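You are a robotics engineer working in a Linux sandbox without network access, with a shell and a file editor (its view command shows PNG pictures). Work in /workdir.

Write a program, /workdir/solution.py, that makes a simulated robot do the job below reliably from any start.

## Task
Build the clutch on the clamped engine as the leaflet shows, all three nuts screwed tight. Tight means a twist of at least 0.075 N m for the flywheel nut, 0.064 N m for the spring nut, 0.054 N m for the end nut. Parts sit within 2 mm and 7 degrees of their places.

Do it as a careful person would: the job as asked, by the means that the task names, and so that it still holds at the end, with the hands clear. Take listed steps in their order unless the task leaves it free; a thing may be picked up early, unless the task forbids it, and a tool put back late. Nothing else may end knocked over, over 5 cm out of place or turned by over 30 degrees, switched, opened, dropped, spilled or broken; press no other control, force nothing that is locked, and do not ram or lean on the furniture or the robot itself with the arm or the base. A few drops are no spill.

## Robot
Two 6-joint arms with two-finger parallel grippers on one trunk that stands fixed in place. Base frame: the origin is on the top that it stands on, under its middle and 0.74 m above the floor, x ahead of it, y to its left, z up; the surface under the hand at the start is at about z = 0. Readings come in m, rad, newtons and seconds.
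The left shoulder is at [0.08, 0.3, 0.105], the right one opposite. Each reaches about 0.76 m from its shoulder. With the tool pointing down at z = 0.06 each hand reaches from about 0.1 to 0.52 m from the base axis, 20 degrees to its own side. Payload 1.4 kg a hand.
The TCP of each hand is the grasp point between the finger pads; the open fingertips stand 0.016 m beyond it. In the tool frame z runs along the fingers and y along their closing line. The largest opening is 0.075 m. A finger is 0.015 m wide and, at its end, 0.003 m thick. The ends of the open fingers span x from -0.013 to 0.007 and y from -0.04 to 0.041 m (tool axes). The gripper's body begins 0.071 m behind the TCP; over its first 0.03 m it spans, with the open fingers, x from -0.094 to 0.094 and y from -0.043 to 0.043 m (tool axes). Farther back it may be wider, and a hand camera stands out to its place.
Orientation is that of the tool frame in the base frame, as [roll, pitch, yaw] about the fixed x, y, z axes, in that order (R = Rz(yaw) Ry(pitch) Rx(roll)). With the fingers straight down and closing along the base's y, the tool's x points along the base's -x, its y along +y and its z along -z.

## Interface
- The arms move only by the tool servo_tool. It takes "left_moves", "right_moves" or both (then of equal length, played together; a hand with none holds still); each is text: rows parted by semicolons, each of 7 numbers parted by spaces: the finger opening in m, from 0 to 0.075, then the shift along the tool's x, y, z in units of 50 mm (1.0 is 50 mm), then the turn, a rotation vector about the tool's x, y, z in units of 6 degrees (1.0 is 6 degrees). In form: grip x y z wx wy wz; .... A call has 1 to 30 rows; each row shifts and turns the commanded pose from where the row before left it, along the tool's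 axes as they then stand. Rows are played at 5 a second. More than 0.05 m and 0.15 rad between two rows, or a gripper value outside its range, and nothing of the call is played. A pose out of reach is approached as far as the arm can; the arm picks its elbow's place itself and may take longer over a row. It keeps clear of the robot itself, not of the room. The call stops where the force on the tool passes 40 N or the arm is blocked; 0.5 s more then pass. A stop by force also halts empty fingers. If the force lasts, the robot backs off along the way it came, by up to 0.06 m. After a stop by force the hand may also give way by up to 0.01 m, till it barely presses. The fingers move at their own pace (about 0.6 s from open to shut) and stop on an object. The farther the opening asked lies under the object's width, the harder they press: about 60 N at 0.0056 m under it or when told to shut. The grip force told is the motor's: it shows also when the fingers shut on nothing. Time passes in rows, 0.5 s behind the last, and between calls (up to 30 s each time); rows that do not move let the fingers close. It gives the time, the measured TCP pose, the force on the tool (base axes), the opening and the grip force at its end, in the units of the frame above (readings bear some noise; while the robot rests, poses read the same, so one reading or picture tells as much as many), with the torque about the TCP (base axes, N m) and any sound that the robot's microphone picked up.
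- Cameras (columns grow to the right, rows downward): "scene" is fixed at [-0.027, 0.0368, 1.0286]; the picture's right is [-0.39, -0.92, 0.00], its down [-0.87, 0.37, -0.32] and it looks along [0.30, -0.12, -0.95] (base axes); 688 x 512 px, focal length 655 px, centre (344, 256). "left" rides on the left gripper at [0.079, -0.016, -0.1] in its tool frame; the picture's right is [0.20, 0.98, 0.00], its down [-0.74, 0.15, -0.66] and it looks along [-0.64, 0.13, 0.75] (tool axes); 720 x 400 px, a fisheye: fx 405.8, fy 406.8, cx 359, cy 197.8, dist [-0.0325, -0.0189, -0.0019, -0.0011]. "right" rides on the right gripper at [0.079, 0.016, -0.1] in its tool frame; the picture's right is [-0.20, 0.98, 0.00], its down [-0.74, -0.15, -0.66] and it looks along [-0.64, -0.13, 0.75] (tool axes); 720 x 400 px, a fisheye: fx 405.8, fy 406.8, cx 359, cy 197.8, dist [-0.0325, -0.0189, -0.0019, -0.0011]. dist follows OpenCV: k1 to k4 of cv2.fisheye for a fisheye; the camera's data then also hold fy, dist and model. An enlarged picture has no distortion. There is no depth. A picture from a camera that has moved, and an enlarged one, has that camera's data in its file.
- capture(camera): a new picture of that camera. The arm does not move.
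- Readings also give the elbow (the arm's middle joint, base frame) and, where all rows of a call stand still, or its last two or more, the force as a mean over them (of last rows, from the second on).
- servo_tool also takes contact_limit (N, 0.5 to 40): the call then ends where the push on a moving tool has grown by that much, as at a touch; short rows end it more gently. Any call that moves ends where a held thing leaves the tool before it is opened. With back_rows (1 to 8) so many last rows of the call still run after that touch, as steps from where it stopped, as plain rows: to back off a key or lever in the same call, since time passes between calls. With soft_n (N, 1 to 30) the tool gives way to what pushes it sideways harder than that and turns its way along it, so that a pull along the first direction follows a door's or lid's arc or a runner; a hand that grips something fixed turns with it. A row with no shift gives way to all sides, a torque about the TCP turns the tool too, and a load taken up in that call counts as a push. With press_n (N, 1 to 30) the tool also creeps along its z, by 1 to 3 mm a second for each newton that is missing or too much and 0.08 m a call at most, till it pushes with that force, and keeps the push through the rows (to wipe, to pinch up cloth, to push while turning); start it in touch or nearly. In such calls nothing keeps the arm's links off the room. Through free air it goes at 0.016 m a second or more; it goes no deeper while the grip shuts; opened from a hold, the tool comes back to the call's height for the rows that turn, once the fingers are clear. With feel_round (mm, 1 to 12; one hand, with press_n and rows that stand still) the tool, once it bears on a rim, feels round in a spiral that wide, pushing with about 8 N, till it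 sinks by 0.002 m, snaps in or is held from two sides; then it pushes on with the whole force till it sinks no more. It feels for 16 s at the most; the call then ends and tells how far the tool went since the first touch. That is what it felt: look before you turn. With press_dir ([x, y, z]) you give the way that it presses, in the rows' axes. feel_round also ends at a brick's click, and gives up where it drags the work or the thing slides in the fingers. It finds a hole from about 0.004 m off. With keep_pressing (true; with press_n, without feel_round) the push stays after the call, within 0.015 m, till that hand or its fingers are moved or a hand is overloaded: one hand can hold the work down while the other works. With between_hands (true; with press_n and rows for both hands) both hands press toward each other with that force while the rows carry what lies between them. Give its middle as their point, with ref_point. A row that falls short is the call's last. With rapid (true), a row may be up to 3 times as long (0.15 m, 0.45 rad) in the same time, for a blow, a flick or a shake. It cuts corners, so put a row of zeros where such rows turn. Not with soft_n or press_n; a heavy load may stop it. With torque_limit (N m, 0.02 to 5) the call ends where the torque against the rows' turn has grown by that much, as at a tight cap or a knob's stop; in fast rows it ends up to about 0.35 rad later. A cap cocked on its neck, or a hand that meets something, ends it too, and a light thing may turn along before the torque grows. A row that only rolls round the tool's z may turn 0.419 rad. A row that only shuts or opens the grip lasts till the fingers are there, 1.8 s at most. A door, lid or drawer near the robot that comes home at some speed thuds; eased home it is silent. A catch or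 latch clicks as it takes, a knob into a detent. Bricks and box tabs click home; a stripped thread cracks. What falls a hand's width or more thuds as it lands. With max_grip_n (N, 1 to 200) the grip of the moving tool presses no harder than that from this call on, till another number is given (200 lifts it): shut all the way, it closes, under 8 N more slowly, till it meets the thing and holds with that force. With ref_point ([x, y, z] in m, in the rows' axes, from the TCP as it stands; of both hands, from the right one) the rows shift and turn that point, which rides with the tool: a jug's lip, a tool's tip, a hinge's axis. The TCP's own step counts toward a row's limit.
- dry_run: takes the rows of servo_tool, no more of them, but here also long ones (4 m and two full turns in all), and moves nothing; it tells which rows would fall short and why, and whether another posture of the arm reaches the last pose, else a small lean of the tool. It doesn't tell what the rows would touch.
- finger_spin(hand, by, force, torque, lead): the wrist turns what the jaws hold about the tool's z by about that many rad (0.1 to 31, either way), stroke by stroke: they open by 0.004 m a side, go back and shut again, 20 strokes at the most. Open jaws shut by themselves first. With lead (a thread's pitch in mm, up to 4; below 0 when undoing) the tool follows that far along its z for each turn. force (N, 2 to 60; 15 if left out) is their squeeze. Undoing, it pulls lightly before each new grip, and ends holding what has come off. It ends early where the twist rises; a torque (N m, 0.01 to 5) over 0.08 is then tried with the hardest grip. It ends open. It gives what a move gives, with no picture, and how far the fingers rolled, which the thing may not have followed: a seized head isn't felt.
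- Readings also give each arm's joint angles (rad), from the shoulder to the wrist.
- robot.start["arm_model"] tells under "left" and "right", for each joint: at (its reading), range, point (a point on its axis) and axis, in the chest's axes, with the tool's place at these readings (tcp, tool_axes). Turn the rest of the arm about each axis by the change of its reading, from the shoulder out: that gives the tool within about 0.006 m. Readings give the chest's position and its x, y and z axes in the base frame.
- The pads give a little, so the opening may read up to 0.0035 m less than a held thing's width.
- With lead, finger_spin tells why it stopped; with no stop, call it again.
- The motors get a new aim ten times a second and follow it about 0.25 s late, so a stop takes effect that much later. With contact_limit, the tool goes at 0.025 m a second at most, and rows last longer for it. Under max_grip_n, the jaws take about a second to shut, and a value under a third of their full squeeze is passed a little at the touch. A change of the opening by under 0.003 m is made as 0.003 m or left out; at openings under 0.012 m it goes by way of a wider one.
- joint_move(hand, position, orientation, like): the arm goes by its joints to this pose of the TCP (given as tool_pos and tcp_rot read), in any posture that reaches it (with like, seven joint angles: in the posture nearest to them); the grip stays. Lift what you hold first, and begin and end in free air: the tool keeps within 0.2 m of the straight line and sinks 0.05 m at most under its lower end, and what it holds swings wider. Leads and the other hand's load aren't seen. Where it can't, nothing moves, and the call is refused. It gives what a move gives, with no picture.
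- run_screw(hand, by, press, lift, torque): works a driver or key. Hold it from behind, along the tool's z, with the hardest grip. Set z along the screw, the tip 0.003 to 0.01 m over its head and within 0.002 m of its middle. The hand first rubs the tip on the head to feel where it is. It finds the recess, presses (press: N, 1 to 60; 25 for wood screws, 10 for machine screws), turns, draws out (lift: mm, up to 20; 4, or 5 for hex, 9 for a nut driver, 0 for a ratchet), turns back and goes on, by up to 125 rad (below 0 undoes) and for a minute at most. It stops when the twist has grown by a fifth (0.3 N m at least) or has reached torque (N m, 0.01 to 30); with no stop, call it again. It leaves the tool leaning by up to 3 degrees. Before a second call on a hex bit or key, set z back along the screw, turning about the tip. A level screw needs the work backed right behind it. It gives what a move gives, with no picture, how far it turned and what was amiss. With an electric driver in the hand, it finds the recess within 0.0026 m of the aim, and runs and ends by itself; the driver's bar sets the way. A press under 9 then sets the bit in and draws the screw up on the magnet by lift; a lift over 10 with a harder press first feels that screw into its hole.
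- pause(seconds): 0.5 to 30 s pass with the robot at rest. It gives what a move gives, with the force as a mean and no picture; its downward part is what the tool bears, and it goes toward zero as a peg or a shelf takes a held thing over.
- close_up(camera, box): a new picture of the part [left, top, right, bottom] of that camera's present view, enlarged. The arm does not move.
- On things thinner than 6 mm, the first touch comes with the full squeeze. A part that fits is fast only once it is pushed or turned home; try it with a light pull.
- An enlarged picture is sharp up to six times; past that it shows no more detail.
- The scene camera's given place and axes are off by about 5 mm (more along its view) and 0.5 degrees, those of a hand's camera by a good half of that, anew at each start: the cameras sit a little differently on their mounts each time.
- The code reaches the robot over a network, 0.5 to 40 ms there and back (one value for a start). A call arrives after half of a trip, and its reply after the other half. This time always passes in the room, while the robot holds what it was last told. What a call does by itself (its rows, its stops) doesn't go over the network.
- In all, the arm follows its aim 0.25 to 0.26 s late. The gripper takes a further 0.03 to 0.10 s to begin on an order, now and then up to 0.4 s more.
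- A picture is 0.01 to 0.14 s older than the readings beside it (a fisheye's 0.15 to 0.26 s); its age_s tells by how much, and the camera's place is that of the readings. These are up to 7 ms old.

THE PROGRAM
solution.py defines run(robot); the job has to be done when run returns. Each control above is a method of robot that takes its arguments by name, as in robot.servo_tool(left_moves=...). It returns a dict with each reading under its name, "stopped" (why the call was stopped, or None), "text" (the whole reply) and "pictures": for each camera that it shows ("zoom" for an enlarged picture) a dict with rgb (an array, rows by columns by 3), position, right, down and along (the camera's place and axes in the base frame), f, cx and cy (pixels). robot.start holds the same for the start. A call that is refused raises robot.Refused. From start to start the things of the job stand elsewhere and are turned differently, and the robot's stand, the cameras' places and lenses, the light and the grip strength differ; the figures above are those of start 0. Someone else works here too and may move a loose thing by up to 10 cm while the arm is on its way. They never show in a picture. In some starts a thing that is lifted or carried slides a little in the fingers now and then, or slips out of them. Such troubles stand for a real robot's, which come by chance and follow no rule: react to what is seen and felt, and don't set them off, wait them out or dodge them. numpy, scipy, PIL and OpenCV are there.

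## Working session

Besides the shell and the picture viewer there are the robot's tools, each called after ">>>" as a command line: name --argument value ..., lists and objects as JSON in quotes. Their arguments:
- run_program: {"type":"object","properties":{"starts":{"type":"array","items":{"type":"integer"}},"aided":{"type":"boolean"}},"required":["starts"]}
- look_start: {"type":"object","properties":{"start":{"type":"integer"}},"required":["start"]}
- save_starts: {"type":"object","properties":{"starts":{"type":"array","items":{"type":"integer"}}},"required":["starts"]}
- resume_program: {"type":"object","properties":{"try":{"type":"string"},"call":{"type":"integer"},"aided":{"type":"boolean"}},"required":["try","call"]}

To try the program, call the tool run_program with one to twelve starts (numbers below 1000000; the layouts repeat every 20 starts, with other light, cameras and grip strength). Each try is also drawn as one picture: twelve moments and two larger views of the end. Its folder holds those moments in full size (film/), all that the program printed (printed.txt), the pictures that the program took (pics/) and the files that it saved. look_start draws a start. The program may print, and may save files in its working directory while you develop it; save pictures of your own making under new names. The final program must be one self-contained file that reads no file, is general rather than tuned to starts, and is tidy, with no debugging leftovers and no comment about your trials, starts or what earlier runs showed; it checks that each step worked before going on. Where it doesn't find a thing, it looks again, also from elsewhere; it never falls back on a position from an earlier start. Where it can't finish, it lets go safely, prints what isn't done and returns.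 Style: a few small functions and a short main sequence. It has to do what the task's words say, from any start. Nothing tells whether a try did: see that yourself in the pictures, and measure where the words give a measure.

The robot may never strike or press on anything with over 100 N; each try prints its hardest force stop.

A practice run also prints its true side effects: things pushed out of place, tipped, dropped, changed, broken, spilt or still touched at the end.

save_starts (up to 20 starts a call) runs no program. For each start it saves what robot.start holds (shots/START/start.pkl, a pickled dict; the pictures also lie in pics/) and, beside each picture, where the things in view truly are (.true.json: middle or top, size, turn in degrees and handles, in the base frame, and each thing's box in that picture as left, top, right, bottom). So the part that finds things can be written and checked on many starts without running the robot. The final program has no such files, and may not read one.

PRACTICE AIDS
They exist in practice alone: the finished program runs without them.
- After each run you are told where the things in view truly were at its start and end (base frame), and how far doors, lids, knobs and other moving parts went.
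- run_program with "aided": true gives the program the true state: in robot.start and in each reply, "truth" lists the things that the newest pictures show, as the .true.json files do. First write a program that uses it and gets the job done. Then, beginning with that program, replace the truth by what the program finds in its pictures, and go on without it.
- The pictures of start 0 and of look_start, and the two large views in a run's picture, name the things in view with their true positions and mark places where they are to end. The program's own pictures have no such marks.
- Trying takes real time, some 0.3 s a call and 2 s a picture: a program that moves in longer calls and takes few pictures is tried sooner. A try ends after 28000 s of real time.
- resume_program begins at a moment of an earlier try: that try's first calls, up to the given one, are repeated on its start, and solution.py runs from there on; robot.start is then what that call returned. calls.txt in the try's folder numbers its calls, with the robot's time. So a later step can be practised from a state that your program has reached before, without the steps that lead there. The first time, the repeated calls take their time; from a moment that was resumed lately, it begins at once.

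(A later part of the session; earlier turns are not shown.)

```bash
cd /workdir && cat src/geo.py src/view.py src/kin.py
```

```text
import cv2
import numpy as np
from scipy.spatial.transform import Rotation

MM = 1e-3
DEG = np.pi / 180
EX, EY, EZ = np.eye(3)


# ---------------------------------------------------------------- rigid motions

def turn(vector):
    return cv2.Rodrigues(np.asarray(vector, float))[0]


def turn_vector(R):
    return Rotation.from_matrix(R).as_rotvec()


def pose(position=(0, 0, 0), R=None):
    T = np.eye(4)
    T[:3, 3] = position
    if R is not None:
        T[:3, :3] = R
    return T


def inverse(T):
    return pose(-T[:3, :3].T @ T[:3, 3], T[:3, :3].T)


def apply(T, points):
    return np.asarray(points, float) @ T[:3, :3].T + T[:3, 3]


def twist(v):
    """The small motion with shift v[:3] and rotation vector v[3:]."""
    return pose(v[:3], turn(v[3:]))


def untwist(T):
    return np.r_[T[:3, 3], turn_vector(T[:3, :3])]


def unit(v):
    v = np.asarray(v, float)
    return v / np.maximum(np.linalg.norm(v, axis=-1, keepdims=True), 1e-12)


def orthonormal(M):
    U, _, V = np.linalg.svd(np.asarray(M, float))
    return U @ V


def turn_onto(a, b):
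    """The shortest rotation that takes direction a to direction b."""
    axis = np.cross(a, b)
    return turn(unit(axis) * np.arctan2(np.linalg.norm(axis), np.dot(a, b)))


def wrap(angle, period=2 * np.pi):
    return (angle + period / 2) % period - period / 2


def heading(T):
    return np.arctan2(T[1, 0], T[0, 0])


def angle_between(a, b):
    return np.arctan2(np.linalg.norm(np.cross(a, b)), np.dot(a, b))


def upright(position, yaw=0.0):
    return pose(position, turn(EZ * yaw))


# ---------------------------------------------------------------- pictures and edge fitting

class View:
    """A picture with its lens; `pose` places the camera in the room."""

    def __init__(self, picture):
        self.rgb = picture['rgb']
        axes = np.array([picture['right'], picture['down'], picture['along']], float)
        self.pose = pose(picture['position'], orthonormal(axes.T))
        self.focal = np.array([picture['f'], picture.get('fy', picture['f'])])
        self.centre = np.array([picture['cx'], picture['cy']])
        self.dist = picture['dist'] if picture.get('model') == 'fisheye' else None
        self.size = np.array(self.rgb.shape[1::-1])
        self.hidden = None
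        self._tones = {}

    def _bend(self, angle):
        return 1 + np.polyval(np.r_[self.dist[::-1], 0], angle ** 2)

    def pixels(self, X):
        """Pixels of points given in the camera's frame."""
        if self.dist is None:
            return X[..., :2] / np.maximum(X[..., 2:], 1e-3) * self.focal + self.centre
        angle = np.minimum(np.arctan2(np.linalg.norm(X[..., :2], axis=-1, keepdims=True), X[..., 2:]), 1.4)
        return unit(X[..., :2]) * angle * self._bend(angle) * self.focal + self.centre

    def project(self, points):
        return self.pixels(apply(inverse(self.pose), points))

    def rays(self, pixels):
        m = (np.asarray(pixels, float) - self.centre) / self.focal
        if self.dist is None:
            local = unit(np.concatenate([m, np.ones_like(m[..., :1])], -1))
        else:
            bent = angle = np.linalg.norm(m, axis=-1, keepdims=True)
            for _ in range(6):
                angle = bent / self._bend(angle)
            local = np.concatenate([unit(m) * np.sin(angle), np.cos(angle)], -1)
        return local @ self.pose[:3, :3].T

    def at_height(self, pixels, z):
        rays = self.rays(pixels)
        return self.pose[:3, 3] + rays * (z - self.pose[2, 3]) / np.minimum(rays[..., 2:], -1e-3)

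    def shows(self, pixels, margin=2):
        inside = np.all((pixels >= margin) & (pixels < self.size - 1 - margin), -1)
        if self.hidden is not None:
            at = np.clip(pixels, 0, self.size - 1).astype(int)
            inside &= ~self.hidden[at[..., 1], at[..., 0]]
        return inside

    def tones(self, blur=0.8):
        """Log colours, in which an edge is as strong in shadow as in light."""
        if blur not in self._tones:
            smooth = cv2.GaussianBlur(self.rgb.astype(np.float32), (0, 0), blur)
            self._tones[blur] = np.log(smooth + 25)
        return self._tones[blur]


def sample(image, pixels):
    flat = np.asarray(pixels, np.float32).reshape(-1, 2)
    rows = -(-len(flat) // 4096)
    grid = np.resize(flat, (rows * 4096, 2)).reshape(rows, 4096, 2) if rows > 1 else flat[None]
    values = cv2.remap(image, grid, None, cv2.INTER_LINEAR, borderMode=cv2.BORDER_REPLICATE)
    return values.reshape((-1,) + image.shape[2:])[:len(flat)].reshape(np.shape(pixels)[:-1] + image.shape[2:])


class Shape:
    """The edges and the solid body of a rigid thing, built from sizes in millimetres."""

    def __init__(self, spacing=1.0):
        self.spacing = spacing
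        self.lines, self.walls, self.solids = [], [], []

    def _count(self, length):
        return max(3, int(length / self.spacing))

    def line(self, a, b, frame=np.eye(4)):
        a, b = np.array(a, float), np.array(b, float)
        n = self._count(np.linalg.norm(b - a))
        points = a + (np.arange(n)[:, None] + 0.5) / n * (b - a)
        self.lines.append((apply(frame, points * MM), np.tile(frame[:3, :3] @ unit(b - a), (n, 1))))

    def rim(self, radius, z, frame=np.eye(4)):
        n = max(12, self._count(2 * np.pi * radius))
        a = (np.arange(n) + 0.5) * 2 * np.pi / n
        points = np.c_[radius * np.cos(a), radius * np.sin(a), np.full(n, z)]
        tangents = np.c_[-np.sin(a), np.cos(a), np.zeros(n)]
        self.lines.append((apply(frame, points * MM), tangents @ frame[:3, :3].T))

    def polygon(self, corners, z, frame=np.eye(4), trim=0.0):
        for a, b in zip(corners, np.roll(corners, -1, 0)):
            cut = unit(np.subtract(b, a)) * trim
            self.line([*(a + cut), z], [*(b - cut), z], frame)

    def wall(self, r0, z0, r1, z1, frame=np.eye(4)):
        """The outline of a cylinder or cone, which depends on the eye."""
        n = self._count(abs(z1 - z0))
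        s = (np.arange(n) + 0.5) / n
        self.walls.append((frame, (r0 + s * (r1 - r0)) * MM, (z0 + s * (z1 - z0)) * MM, (r1 - r0) / (z1 - z0)))

    def round_solid(self, r0, z0, r1, z1, bore=0.0, frame=np.eye(4)):
        def inside(points):
            x, y, z = np.moveaxis(apply(inverse(frame), points), -1, 0) / MM
            r = np.hypot(x, y)
            return (z > z0 + 0.1) & (z < z1 - 0.1) & (r < r0 + (r1 - r0) * (z - z0) / (z1 - z0) - 0.1) & (r >= bore)
        self.solids.append(inside)

    def box_solid(self, low, high):
        low, high = (np.array(low) + 0.1) * MM, (np.array(high) - 0.1) * MM
        self.solids.append(lambda points: np.all((points > low) & (points < high), -1))

    def drum(self, r0, z0, r1, z1, bore=0.0, frame=np.eye(4), rims=(True, True)):
        for shown, radius, z in zip(rims, (r0, r1), (z0, z1)):
            if shown:
                self.rim(radius, z, frame)
        self.wall(r0, z0, r1, z1, frame)
        self.round_solid(r0, z0, r1, z1, bore, frame)

    def edges(self, eye):
        """Edge points and their directions for an eye, all in the thing's own frame."""
        found = list(self.lines)
        for frame, r, z, slope in self.walls:
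            e = apply(inverse(frame), eye)
            spread = np.arccos(np.clip((r[0] + slope * (e[2] - z[0])) / max(np.hypot(*e[:2]), 1e-6), -1, 1))
            for a in np.arctan2(e[1], e[0]) + np.array([-spread, spread]):
                along = frame[:3, :3] @ unit([slope * np.cos(a), slope * np.sin(a), 1])
                found.append((apply(frame, np.c_[r * np.cos(a), r * np.sin(a), z]), np.tile(along, (len(r), 1))))
        return np.concatenate([f[0] for f in found]), np.concatenate([f[1] for f in found])

    def hides(self, points, eye):
        steps = np.r_[0.4, 0.8, np.arange(1.5, 20, 1.2), np.arange(20, 110, 3.0)] * MM
        along = points[:, None] + unit(eye - points)[:, None] * steps[:, None]
        hidden = np.zeros(len(points), bool)
        for inside in self.solids:
            hidden |= inside(along).any(1)
        return hidden


def visible_edges(view, shape, T, covers=()):
    """The edges of a shape at pose T that the view shows; covers are (shape, pose) pairs in the way."""
    eye = apply(inverse(T), view.pose[:3, 3])
    points, tangents = shape.edges(eye)
    keep = np.flatnonzero(view.shows(view.project(apply(T, points))))
    keep = keep[~shape.hides(points[keep], eye)]
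    for cover, U in covers:
        keep = keep[~cover.hides(apply(inverse(U) @ T, points[keep]), apply(inverse(U), view.pose[:3, 3]))]
    return points[keep], tangents[keep], keep


def edge_normals(view, T, points, tangents):
    pixels = view.project(apply(T, points))
    along = unit(view.project(apply(T, points + tangents * 1e-5)) - pixels)
    return pixels, along[:, ::-1] * [1, -1]


def edge_peaks(view, pixels, normals, reach, most=3):
    """Offsets along the normals, and strengths, of the strongest colour steps within reach."""
    offsets = np.arange(-reach - 2, reach + 3)
    line = pixels[:, None] + normals[:, None] * offsets[:, None]
    aside = (normals[:, ::-1] * [-1, 1])[:, None]
    profile = sum(sample(view.tones(), line + aside * s) for s in (-2, -1, 0, 1, 2)) / 5
    step = np.linalg.norm(profile[:, 2:] - profile[:, :-2], axis=-1)
    before, here, after = step[:, :-2], step[:, 1:-1], step[:, 2:]
    peak = np.where((here > before) & (here >= after), here, 0)
    exact = offsets[2:-2] + (before - after) / np.minimum(2 * (before - 2 * here + after), -1e-6)
    best = np.argsort(-peak, 1)[:, :most]
    strength = np.take_along_axis(peak, best, 1)
    return np.where(strength > 0, np.take_along_axis(exact, best, 1), 0), np.clip((strength - 0.04) / 0.25, 0, 1)


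def best_shift(view, pixels, normals, reach):
    """The picture shift that lays the edge points best on colour steps of their direction."""
    stride = max(1, int(reach / 14))
    tones = view.tones(0.9 * stride)
    gx, gy = (cv2.Sobel(tones, cv2.CV_32F, *d) * (stride / 4) for d in ((1, 0), (0, 1)))
    tensor = np.dstack([(gx * gx).sum(2), (gx * gy).sum(2), (gy * gy).sum(2)])
    pick = slice(None, None, max(1, len(pixels) // 250))
    nx, ny = normals[pick].T
    steps = np.arange(-(reach // stride), reach // stride + 1) * stride
    shifts = np.stack(np.meshgrid(steps, steps), -1).reshape(-1, 2)
    xx, xy, yy = np.moveaxis(sample(tensor, pixels[pick] + shifts[:, None]), -1, 0)
    across = xx * nx * nx + 2 * xy * nx * ny + yy * ny * ny
    score = (np.maximum(across - 3 * (xx + yy - across), 0) / (xx + yy + 0.015)).mean(1)
    return shifts[np.argmax(score)]


def fit_pose(view, shape, guess, doubt, search=0, covers=(), reach=8, pivot=np.eye(4)):
    """Refine the pose of a shape on its edges in a picture.

    `doubt` holds the standard errors of the guess, as shifts and turns of the pivot frame.
    Returns the pose and the share of the visible edges that the picture confirms.
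    """
    doubt = np.asarray(doubt, float)
    state = np.zeros(6)

    def placed(s):
        return guess @ pivot @ twist(s * doubt) @ inverse(pivot)

    def slopes(points, pixels):
        return np.stack([(view.project(apply(placed(state + 1e-3 * d), points)) - pixels) / 1e-3 for d in np.eye(6)], -1)

    for stage, width in enumerate((reach, max(3, reach // 2), 3)):
        points, tangents, _ = visible_edges(view, shape, placed(state), covers)
        if len(points) < 12:
            return guess, 0.0
        pixels, normals = edge_normals(view, placed(state), points, tangents)
        if search and stage == 0:
            J = slopes(points, pixels).mean(0)
            state = J.T @ np.linalg.solve(J @ J.T + np.eye(2), best_shift(view, pixels, normals, int(search)))
            points, tangents, _ = visible_edges(view, shape, placed(state), covers)
            if len(points) < 12:
                return guess, 0.0
            pixels, normals = edge_normals(view, placed(state), points, tangents)
        offsets, strength = edge_peaks(view, pixels, normals, width)
        J = np.einsum('ni,nij->nj', normals, slopes(points, pixels))
        change = np.zeros(6)
        for sigma in np.geomspace(width / 1.7, max(0.7, width / 5), 8):
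            weight = strength * np.exp(-0.5 * ((offsets - (J @ change)[:, None]) / sigma) ** 2)
            weight /= (weight.sum(1, keepdims=True) + 0.15) * (2 * sigma) ** 2
            change = np.linalg.solve((J.T * weight.sum(1)) @ J + np.eye(6), J.T @ (weight * offsets).sum(1) - state)
        state = state + change
    close = np.abs(offsets - (J @ change)[:, None]) < 1.3
    return placed(state), float(np.minimum((strength * close).max(1) * 3, 1).mean())


# ---------------------------------------------------------------- the arm's geometry

JOINTS = [0, 1, 3, 4, 5, 6]
DOWN = np.diag([-1.0, 1.0, -1.0])
FINGERTIP = 16 * MM
FINGER_BACK = ([-70, -46, -40, -34, 9, 16], [-94, -94, -65, -55, -13, -6])
FINGER_THICKNESS = ([-70, -55, -13, 16], [23, 23, 7, 3])


class Chain:
    """The six joints of one arm."""

    def __init__(self, model, chest):
        self.rest = np.array(model['at'])[JOINTS]
        self.limits = np.array(model['range'])[JOINTS]
        self.points = np.array(model['point'])[JOINTS] + chest
        self.axes = unit(np.array(model['axis'])[JOINTS])
        self.tool = pose(np.add(model['tcp'], chest), orthonormal(np.array(model['tool_axes']).T))
        self.cross = np.array([np.cross(np.eye(3), axis) for axis in self.axes])

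    def links(self, q):
        """How each link has moved from the rest posture."""
        angle = (np.asarray(q) - self.rest)[..., None, None]
        R = np.eye(3) + np.sin(angle) * self.cross + (1 - np.cos(angle)) * (self.cross @ self.cross)
        T = np.zeros(R.shape[:-2] + (4, 4))
        T[..., :3, :3] = R
        T[..., :3, 3] = self.points - (R @ self.points[..., None])[..., 0]
        T[..., 3, 3] = 1
        for i in range(1, 6):
            T[..., i, :, :] = T[..., i - 1, :, :] @ T[..., i, :, :]
        return T

    def forward(self, q):
        return self.links(q)[..., 5, :, :] @ self.tool

    def joints(self, q):
        """Places and directions of the joint axes, and the tool's pose."""
        L = self.links(q)
        places = (L[..., :3, :3] @ self.points[..., None])[..., 0] + L[..., :3, 3]
        return places, (L[..., :3, :3] @ self.axes[..., None])[..., 0], L[..., 5, :, :] @ self.tool

    def solve(self, T, seed=None):
        """Joint angles for a tool pose, which may lie outside the limits; None if out of reach."""
        if seed is None:
            out = T[:3, 3] - 0.15 * T[:3, 2] - self.points[0]
            base, side = np.arctan2(out[1], out[0]), self.axes[0, 2]
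            roll = side * wrap(base - np.arctan2(-T[1, 0] + T[0, 1] * -1, T[1, 1] - T[0, 0]))
            seed = np.r_[side * base, self.rest[1:5], np.clip(roll, -2.5, 2.5)]
        q = np.array(seed, float)
        for _ in range(30):
            places, axes, at = self.joints(q)
            error = np.r_[T[:3, 3] - at[:3, 3], 0.2 * cv2.Rodrigues(T[:3, :3] @ at[:3, :3].T)[0][:, 0]]
            if np.linalg.norm(error) < 1e-5:
                return q
            J = np.r_[np.cross(axes, at[:3, 3] - places).T, 0.2 * axes.T]
            step = np.linalg.solve(J.T @ J + 1e-5 * np.eye(6), J.T @ error)
            q += step * min(1, 0.5 / np.abs(step).max())
        return None

    def slack(self, q):
        """How far a posture is from the nearest joint limit or from a stretched elbow."""
        if q is None:
            return -1.0
        return min((q - self.limits[:, 0]).min(), (self.limits[:, 1] - q).min(), q[2] - 0.35)

    def loads(self, q):
        """Gravity's torque on each joint, from rough link masses."""
        places, axes, T = self.joints(q)
        centres = [(places[1] + places[2]) / 2, (places[2] + places[3]) / 2, places[4], apply(T, [-0.044, 0, -0.1])]
        torque = np.zeros(6)
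        for centre, mass, link in zip(centres, (1.5, 1.0, 0.7, 1.0), (1, 2, 3, 5)):
            torque[:link + 1] += (np.cross(centre - places, -9.81 * mass * EZ) * axes).sum(1)[:link + 1]
        return torque

    def balls(self, q, hand):
        """Centres and radii of balls that cover the arm and the given balls of its hand."""
        places, axes, T = self.joints(np.atleast_2d(q))
        elbow, wrist = places[:, 2], places[:, 3]
        arm = [elbow, elbow + 0.035 * unit(elbow - wrist), (elbow + wrist) / 2, wrist, places[:, 4] - 0.025 * axes[:, 4] * self.axes[0, 2]]
        centres = np.einsum('nij,kj->nki', T[:, :3, :3], hand[:, :3]) + T[:, None, :3, 3]
        return np.concatenate([np.stack(arm, 1), centres], 1), np.r_[0.06, 0.055, 0.04, 0.04, 0.045, hand[:, 3]]


def hand_balls(opening):
    """Rows of x, y, z and radius, in the tool's frame, that cover the fingers, gripper and camera."""
    balls = [(86, 17, -109, 19), (50, 10, -114, 10), (15, 5, -119, 10), (-44, 0, -105, 32), (-44, 0, -140, 32),
             (-44, 0, -175, 32), (-83, 0, -100, 18)]
    balls += [(x, y, -74, 14) for x in (-82, -56, -30, -4) for y in (-32, -11, 11, 32)]
    for z in (14.5, 11, 7, 2, -4, -11, -19, -28, -38, -50, -62):
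        back, radius = np.interp(z, *FINGER_BACK), np.interp(z, *FINGER_THICKNESS) / 2
        for x in np.linspace(back + radius, 7 - radius, int((7 - back) / (2 * radius + 1.5)) + 1):
            balls += [(x, side * (opening / MM / 2 + radius), z, radius) for side in (-1, 1)]
    return np.array(balls) * MM


def block(T, low, high):
    """An obstacle: the box from low to high, in millimetres, in frame T."""
    low, high = np.array(low) * MM, np.array(high) * MM
    return 'block', inverse(T @ pose((low + high) / 2)), (high - low) / 2


def column(T, radius, z0, z1):
    """An obstacle: a cylinder about the z axis of frame T, in millimetres."""
    return 'column', inverse(T @ pose(EZ * (z0 + z1) / 2 * MM)), np.array([radius, (z1 - z0) / 2]) * MM


def clearance(obstacles, centres, radii):
    """The smallest gap between the balls (last axis but one of centres) and the obstacles."""
    gap = np.full(centres.shape[:-1], np.inf)
    for kind, into, half in obstacles:
        local = np.abs(apply(into, centres))
        if kind == 'column':
            local = np.stack([np.hypot(local[..., 0], local[..., 1]), local[..., 2]], -1)
        beyond = local - half
        gap = np.minimum(gap, np.linalg.norm(np.maximum(beyond, 0), axis=-1) + np.minimum(beyond.max(-1), 0))
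    return (gap - radii).min(-1)


def leaning_hand(position, yaw, lean=0.0):
    """A hand pose with the camera looking along yaw and the fingers leaning that way from straight down."""
    return pose(position, turn(EZ * yaw) @ turn(-EY * lean) @ DOWN)
```

```bash
cd /workdir && cat src/shapes.py src/arm.py
```

```text
# ---------------------------------------------------------------- the things of the job (sizes in millimetres)

NOSE, TIP, PIN_CIRCLE = 83.3, 144.9, 10.45


def rectangle(x0, x1, y0, y1):
    return np.array([[x0, y0], [x1, y0], [x1, y1], [x0, y1]], float)


def engine_shape(covered=NOSE):
    """The engine about its shaft, with the cylinder toward x; parts hide the shaft up to `covered`."""
    s = Shape(2.0)
    s.polygon(rectangle(-39.6, 61.5, -57.6, 57.6), 8, trim=6)
    s.box_solid([-40, -58, 0], [62, 58, 8])
    for side in (-1, 1):
        for x in (-29.5, 52.5):
            s.rim(3.56, 8, pose([x * MM, side * 48 * MM, 0]))
        post = rectangle(-15.8, -2.2, side * 15.1, side * 29.5)
        s.polygon(post, 58, trim=1)
        for x, y in post:
            s.line([x, y, 11], [x, y, 57])
        s.box_solid([*post.min(0), 8], [*post.max(0), 58])
    cylinder = pose(EZ * 37.3 * MM, turn(EY * np.pi / 2))
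    s.drum(14.5, 19, 14.5, 55.8, rims=(False, True))
    s.round_solid(14, 0, 17, 41, frame=cylinder)
    s.round_solid(23.8, 40.8, 23.8, 72, frame=cylinder)
    s.rim(23.8, 72, cylinder)
    s.rim(23.8, 40.8, cylinder)
    s.box_solid([8, -16, 59], [28, 16, 74])
    s.spacing = 1.0
    s.drum(12, 55.8, 10.4, NOSE, rims=(False, True))
    s.rim(8.35, NOSE)
    if covered < TIP - 4:
        s.drum(2.5, max(covered + 1, 94), 2.5, TIP - 1.5, rims=(False, False))
    s.rim(1.66, TIP)
    return s


def finger_shape(opening):
    """The outlines of the wide open fingers, as their camera sees them."""
    s = Shape()
    outlines = [(0.6, (6.5, 2.7, 13), (6.6, 6.92, -11)), (1.2, (6.6, 8.18, -15), (6.9, 20.4, -45)),
                (0.6, (3, 0.28, 16), (-5, 0.47, 16)), (1.2, (-9.6, -0.15, 10), (-32.9, 1.0, -16)),
                (0.15, (5.15, 1.0, 16.15), (5.15, 2.4, 16.15))]
    for s.spacing, *ends in outlines:
        for side in (-1, 1):
            s.line(*[(x, side * (y + opening / MM / 2), z) for x, y, z in ends])
    return s


class Fingers:
    """The body of the gripper at some opening, as a cover that hides edges."""

    def __init__(self, opening):
        self.half = opening / MM / 2

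    def hides(self, points, eye):
        along = (points[:, None] + (eye - points)[:, None] * np.linspace(0.003, 0.9, 110)[:, None] ** 1.5) / MM
        x, y, z = along[..., 0], np.abs(along[..., 1]) - self.half, along[..., 2]
        finger = (z < 17) & (y > -0.4) & (y < np.interp(z, *FINGER_THICKNESS) + 1) & (x > np.interp(z, *FINGER_BACK) - 1)
        return ((x < 8.5) & (finger | (z < -56) & (y < 25))).any(1)


def hexagon(radius):
    return radius * np.c_[np.cos(np.arange(6) * np.pi / 3), np.sin(np.arange(6) * np.pi / 3)]


def add_hex(s, radius, z0, z1):
    corners = hexagon(radius)
    for z in (z0, z1):
        s.polygon(corners, z, trim=0.4)
    for x, y in corners:
        s.line([x, y, z0 + 0.3], [x, y, z1 - 0.3])
    s.round_solid(0.87 * radius, z0, 0.87 * radius, z1)


def ring_shape(radius, height, bore, foot_radius=None, hole=None):
    s = Shape(0.5)
    s.drum(foot_radius or radius, 0, radius, height, bore)
    s.rim(bore, height)
    for side in (-1, 1) if hole else ():
        s.rim(hole, height, pose(EX * side * PIN_CIRCLE * MM))
    return s


def collet_shape():
    s = Shape(0.4)
    s.drum(7, 0, 7, 2)
    s.drum(5.5, 2, 4.9, 8.2, 3.65, rims=(False, True))
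    s.rim(3.65, 8.2)
    return s


def flywheel_shape():
    s = ring_shape(17.4, 8, 3.8)
    s.spacing = 0.2
    for side in (-1, 1):
        s.drum(1.1, 8.5, 1.1, 15.5, frame=pose(EX * side * PIN_CIRCLE * MM), rims=(False, False))
    return s


def flywheel_nut_shape():
    s = Shape(0.5)
    add_hex(s, 6.93, 0, 6.5)
    s.drum(5.97, 6.5, 5.97, 17.2, rims=(False, True))
    s.rim(2.8, 17.4)
    s.rim(2.8, 0)
    return s


def bell_shape():
    s = Shape(0.8)
    s.drum(16, 0, 16, 8.95)
    s.round_solid(16, 8.95, 12.57, 12.05)
    s.drum(12.57, 12.05, 12.57, 26.55)
    s.drum(12.57, 26.55, 11.2, 28.05, rims=(False, True))
    s.spacing = 0.4
    add_hex(s, 6.8, 28.05, 42)
    s.rim(2.72, 42)
    return s


def pinion_shape(teeth, radius, root, flank):
    s = Shape(0.3)
    s.polygon(hexagon(7.18), 7.1, trim=0.4)
    s.round_solid(root, 0, root, 7.1, 6.2)
    s.spacing = 0.7
    for tooth in np.arange(teeth) + 1 / 3:
        for side in (-1, 1):
            a, b = (tooth + side * np.array([flank, 0.13])) * 2 * np.pi / teeth
            s.line([root * np.cos(a), root * np.sin(a), 7.1], [radius * np.cos(b), radius * np.sin(b), 7.1])
    return s


class Part:
    """A clutch part. Its frame lies in the middle of its foot, with x through a pin, a hole or a hex corner.

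    It is gripped on the diameter `girth`, with the fingertips `tips` over its foot; its foot ends up at
    the height `seat`; it looks the same after a turn by `period`.
    """

    def __init__(self, name, shape, radius, height, girth, tips, seat, period=0):
        self.name, self.shape, self.period = name, shape, period * DEG
        self.radius, self.height, self.girth, self.tips, self.seat = np.array([radius, height, girth, tips, seat]) * MM


COLLET = Part('brass collet', collet_shape(), 7, 8, 14, -1, 83.8)
FLYWHEEL = Part('blue flywheel', flywheel_shape(), 18, 16, 35, 2, 85.9, 180)
FLYWHEEL_NUT = Part('flywheel nut', flywheel_nut_shape(), 7, 18, 12, 10, 94, 60)
PLATE = Part('pressure plate', ring_shape(13.6, 2.6, 7.3, hole=1.84), 13.6, 3, 27, -1, 94, 180)
SHOE = Part('yellow clutch shoe', ring_shape(13.65, 4.6, 7.3, hole=1.77), 13.7, 5, 27, 0, 97, 180)
SPRING = Part('clutch spring', ring_shape(8.8, 10.5, 7.3), 9, 11, 18, 2, 102)
SPRING_NUT = Part('spring nut', ring_shape(9.56, 7.85, 3.35, 9.72), 10, 8, 19.5, 1, 113)
BELL = Part('two-speed clutch bell', bell_shape(), 16, 42, 32, 2, 95, 60)
LARGE_PINION = Part('large pinion', pinion_shape(24, 12.67, 10.6, 0.44), 12.7, 7, 25, 0.5, 123, 60)
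SMALL_PINION = Part('small pinion', pinion_shape(18, 10.38, 8.46, 0.38), 10.4, 7, 21, 0.5, 130, 60)
END_NUT = Part('end nut', ring_shape(7.15, 9.8, 3.35, 7.4), 7.5, 10, 14.5, 2, 137)
PARTS = [COLLET, FLYWHEEL, FLYWHEEL_NUT, PLATE, SHOE, SPRING, SPRING_NUT, BELL, LARGE_PINION, SMALL_PINION, END_NUT]


# ---------------------------------------------------------------- moving and looking

class Trouble(Exception):
    """A step did not work."""


class Arm:
    """An arm whose poses are given in the room: it learns how its readings differ from the truth."""

    # joint offsets, joint give per N m, shift and tilt of the foot, shift and turn of the tool
    USUAL = np.r_[np.zeros(6), 7e-4, 5e-4, 8e-3, 8e-3, 0, 0, 2 * MM, -0.35 * DEG, -0.6 * DEG, np.zeros(6)]
    SPREAD = np.r_[np.array([1, 0.7, 1, 3, 1.5, 2.5]) * DEG, 7e-4, 1e-3, 3e-3, 6e-3, 10 * MM, 10 * MM, 4 * MM,
                   0.35 * DEG, 0.35 * DEG, [1.5 * MM] * 3, [0.3 * DEG] * 3]

    def __init__(self, robot, side):
        self.robot, self.side = robot, side
        self.chain = Chain(robot.start['arm_model'][side], np.array(robot.start['chest position']))
        self.errors, self.covariance = self.USUAL.copy(), np.diag(self.SPREAD ** 2)
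        self.correction = np.eye(4)
        self.take(robot.start)
        self.mount = inverse(self.reading) @ View(robot.start['pictures'][side]).pose
        self.lens = View(robot.start['pictures'][side])
        self.command, self.opening = self.reading, self.width
        self.load = np.zeros((0, 4))

    def take(self, reply):
        angles = Rotation.from_euler('xyz', reply[self.side + '_tcp_rot'])
        self.reading = pose(reply[self.side + '_tool_pos'], angles.as_matrix())
        joints = np.array(reply[self.side + '_joint angles'])[JOINTS]
        solved = self.chain.solve(self.reading, joints)
        self.q = joints if solved is None else solved
        self.width = reply[self.side + '_grip_width']
        self.force = np.array(reply.get(self.side + '_mean force', reply[self.side + '_wrist_force']))
        self.reply = reply
        return reply

    def _parts(self, q, errors):
        give = np.r_[0, errors[6:10], 0] * self.chain.loads(q)
        return twist(np.r_[errors[10:15], 0]), errors[:6] + give, twist(errors[15:])

    def modelled(self, q, errors=None):
        foot, bend, tool = self._parts(q, self.errors if errors is None else errors)
        return foot @ self.chain.forward(q + bend) @ tool

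    @property
    def pose(self):
        return self.correction @ self.modelled(self.q)

    def posture(self, T, seed=None):
        """The joint readings at which the hand truly has pose T, or None."""
        foot, _, tool = self._parts(self.q, self.errors)
        q = self.chain.solve(inverse(self.correction @ foot) @ T @ inverse(tool), seed)
        return None if q is None else q - self._parts(q, self.errors)[1]

    def learn(self, seen):
        """Update the error model with a hand pose that was measured against the engine."""
        at = self.modelled(self.q)
        steps = np.diag(self.SPREAD * 1e-3)
        J = np.array([untwist(inverse(at) @ self.modelled(self.q, self.errors + s)) / s.sum() for s in steps]).T
        noise = np.diag(np.r_[[0.7 * MM] * 3, [0.2 * DEG] * 3] ** 2)
        gain = self.covariance @ J.T @ np.linalg.inv(J @ self.covariance @ J.T + noise)
        self.errors = self.errors + gain @ untwist(inverse(at) @ seen)
        self.covariance = self.covariance - gain @ J @ self.covariance

    def doubt(self):
        """Standard errors of the hand's pose, in its own axes."""
        at = self.modelled(self.q)
        steps = np.diag(self.SPREAD * 1e-3)
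        J = np.array([untwist(inverse(at) @ self.modelled(self.q, self.errors + s)) / s.sum() for s in steps]).T
        return np.sqrt(np.diag(J @ self.covariance @ J.T) + np.r_[[1 * MM] * 3, [0.3 * DEG] * 3] ** 2)

    def play(self, commands, **options):
        """Send commanded poses as rows; returns why the arm stopped, or None."""
        for first in range(0, len(commands), 30):
            rows = []
            for T in commands[first:first + 30]:
                step = untwist(inverse(self.command) @ T) / np.r_[[0.05] * 3, [6 * DEG] * 3]
                rows.append(f'{self.opening:.4f} ' + ' '.join(f'{x:.6f}' for x in step))
                self.command = T
            reply = self.take(self.robot.servo_tool(**{self.side + '_moves': '; '.join(rows)}, **options))
            if reply['stopped'] or 'out of reach' in reply['text'] or 'press_n' in options:
                self.command = self.reading
                return reply['stopped'] or ('out of reach' if 'out of reach' in reply['text'] else None)
        return None

    def nudge(self, T):
        """Move the hand a little, to pose T, with a fading wiggle that frees the joints of their friction."""
        goal = self.posture(T, self.q)
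        if self.chain.slack(goal) < -0.02:
            raise Trouble('a pose is out of reach')
        wiggle = np.array([1, 1, -1, 1.5, 1.5, 1.5]) * 0.005
        self.play([self.chain.forward(goal + wiggle * (-0.7) ** k) for k in range(4)] + [self.chain.forward(goal)])
        self.command = self.reading

    def shift(self, command, step=15 * MM, swing=0.1, rest=0, **options):
        """Move the commanded pose along a straight line."""
        change = untwist(inverse(self.command) @ command)
        n = int(max(np.linalg.norm(change[:3]) / step, np.linalg.norm(change[3:]) / swing)) + 1
        return self.play([self.command @ twist(change * (i + 1) / n) for i in range(n)] + [command] * rest, **options)

    def glide(self, T, **options):
        """Move the hand along a straight line to pose T in the room."""
        q = self.posture(T, self.q)
        if self.chain.slack(q) < -0.02:
            raise Trouble('a pose is out of reach')
        return self.shift(self.chain.forward(q), **options)

    def grip(self, opening, **options):
        self.opening = float(np.clip(opening, 0, 0.075))
        self.play([self.command] * 3, **options)

    def gaps(self, postures, obstacles, opening=None, load=None):
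        """The arm's clearance from the obstacles and from itself in each posture."""
        postures = np.atleast_2d(postures)
        foot, bend, _ = self._parts(postures[len(postures) // 2], self.errors)
        opening = max(self.opening, self.width) if opening is None else opening
        centres, radii = self.chain.balls(postures + bend, np.r_[hand_balls(opening), self.load if load is None else load])
        places = self.chain.joints(postures + bend)[0]
        own = places[:, 1, None] + (places[:, 2] - places[:, 1])[:, None] * np.linspace(0, 0.8, 8)[:, None]
        own = np.concatenate([own, places[:, :1], places[:, :1] - 0.03 * EZ], 1)
        apart = np.linalg.norm(centres[:, 5:, None] - own[:, None], axis=-1).min(2) - radii[5:] - 0.042
        return np.minimum(clearance(obstacles, apply(self.correction @ foot, centres), radii), apart.min(1))

    def route(self, goal, obstacles, margin):
        """Postures that lead clear of everything from here to the goal, or None."""
        start = self.q
        low, high = self.chain.limits.T + [[0.04, 0.04, 0.35, 0.04, 0.04, 0.04], [-0.04] * 6]
        ends = self.chain.forward(np.array([start, goal]))[:, :3, 3]
        end_gaps = self.gaps([start, goal], obstacles) - 0.5 * MM

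        def clear(*stops):
            path = np.concatenate([np.linspace(a, b, int(np.abs(b - a).sum() / 0.04) + 2) for a, b in zip(stops, stops[1:])])
            away = np.linalg.norm(self.chain.forward(path)[:, None, :3, 3] - ends, axis=-1)
            need = np.minimum(margin, (end_gaps + 0.1 * away).min(1))
            return all(np.all(self.gaps(path[k::4], obstacles) >= need[k::4]) for k in (0, 2, 1, 3) if k < len(path))

        def raised(q, height):
            top = self.chain.solve(pose(EZ * min(height, 0.03)) @ self.chain.forward(q), q)
            top = q if self.chain.slack(top) < 0.02 else top
            return [top, np.clip(top + np.array([0, -1, -3, 1.5, 0, 0]) * max(height - 0.03, 0), low, high)]

        def shortened(stops):
            for i in range(len(stops)):
                for j in range(len(stops) - 1, i + 1, -1):
                    if clear(stops[i], stops[j]):
                        del stops[i + 1:j]
                        break
            return stops

        if clear(start, goal):
            return [start, goal]
        trees = [[[q]] for q in (start, goal)]
        chance = np.random.default_rng(0)
        for trial in range(600):
            mine, other = trees[trial % 2], trees[1 - trial % 2]
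            if trial < 8:
                branch = mine[0] + raised(mine[0][0], (0.03, 0.07, 0.12, 0.17)[trial // 2])
            else:
                aim = np.clip(chance.normal(start + chance.random() * (goal - start) + [0, -0.2, -0.4, 0, 0, 0], 0.5), low, high)
                near = min(mine, key=lambda way: np.abs(way[-1] - aim).sum())
                branch = near + [near[-1] + (aim - near[-1]) * chance.choice([0.15, 0.4, 1])]
            if not clear(*branch[0 if trial < 8 else -2:]):
                continue
            mine.append(branch)
            for way in sorted(other, key=lambda way: np.abs(way[-1] - branch[-1]).sum())[:3]:
                if clear(branch[-1], way[-1]):
                    return shortened((branch + way[::-1])[::-1 if trial % 2 else 1])
        return None

    def travel(self, T, obstacles, margin=15 * MM):
        """Take the hand to pose T round the obstacles."""
        for _ in range(3):
            goal = self.posture(T)
            stops = self.route(goal, obstacles, margin) if self.chain.slack(goal) >= 0 else None
            if stops is None:
                raise Trouble('there is no free way to a pose')
            stops[0] = self.chain.solve(self.command, self.q)
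            path = [q for a, b in zip(stops, stops[1:]) if np.abs(b - a).max() > 1e-4
                    for q in np.linspace(a, b, int(np.abs(b - a) @ [1.5, 1.3, 1.3, 1, 1, 0.9] / 0.125) + 2)[1:]]
            if self.play(list(self.chain.forward(np.array(path + [goal])))) is None:
                self.command = self.command @ twist(0.3 * untwist(inverse(self.command) @ self.reading))
                return
        raise Trouble('the arm was stopped on its way')

    def look(self, points=None, margin=0.0):
        """A picture by the hand's camera, enlarged round the given points if there are any."""
        self.lens.pose = self.pose @ self.mount
        if points is None:
            view = View(self.robot.capture(camera=self.side)['pictures'][self.side])
        else:
            points = np.atleast_2d(points)
            pixels = self.lens.project(points)
            reach = margin / np.linalg.norm(points - self.lens.pose[:3, 3], axis=1).min() * self.lens.focal[0]
            half = np.clip(np.ptp(pixels, axis=0).max() / 2 + reach, 60, self.lens.size[1] / 2)
            middle = np.clip((pixels.min(0) + pixels.max(0)) / 2, half, self.lens.size - half)
            box = [int(x) for x in np.r_[middle - half, middle + half]]
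            view = View(self.robot.close_up(camera=self.side, box=box)['pictures']['zoom'])
        view.pose = self.lens.pose
        return view

    def covers(self):
        return [(Fingers(self.width), self.pose)]
```

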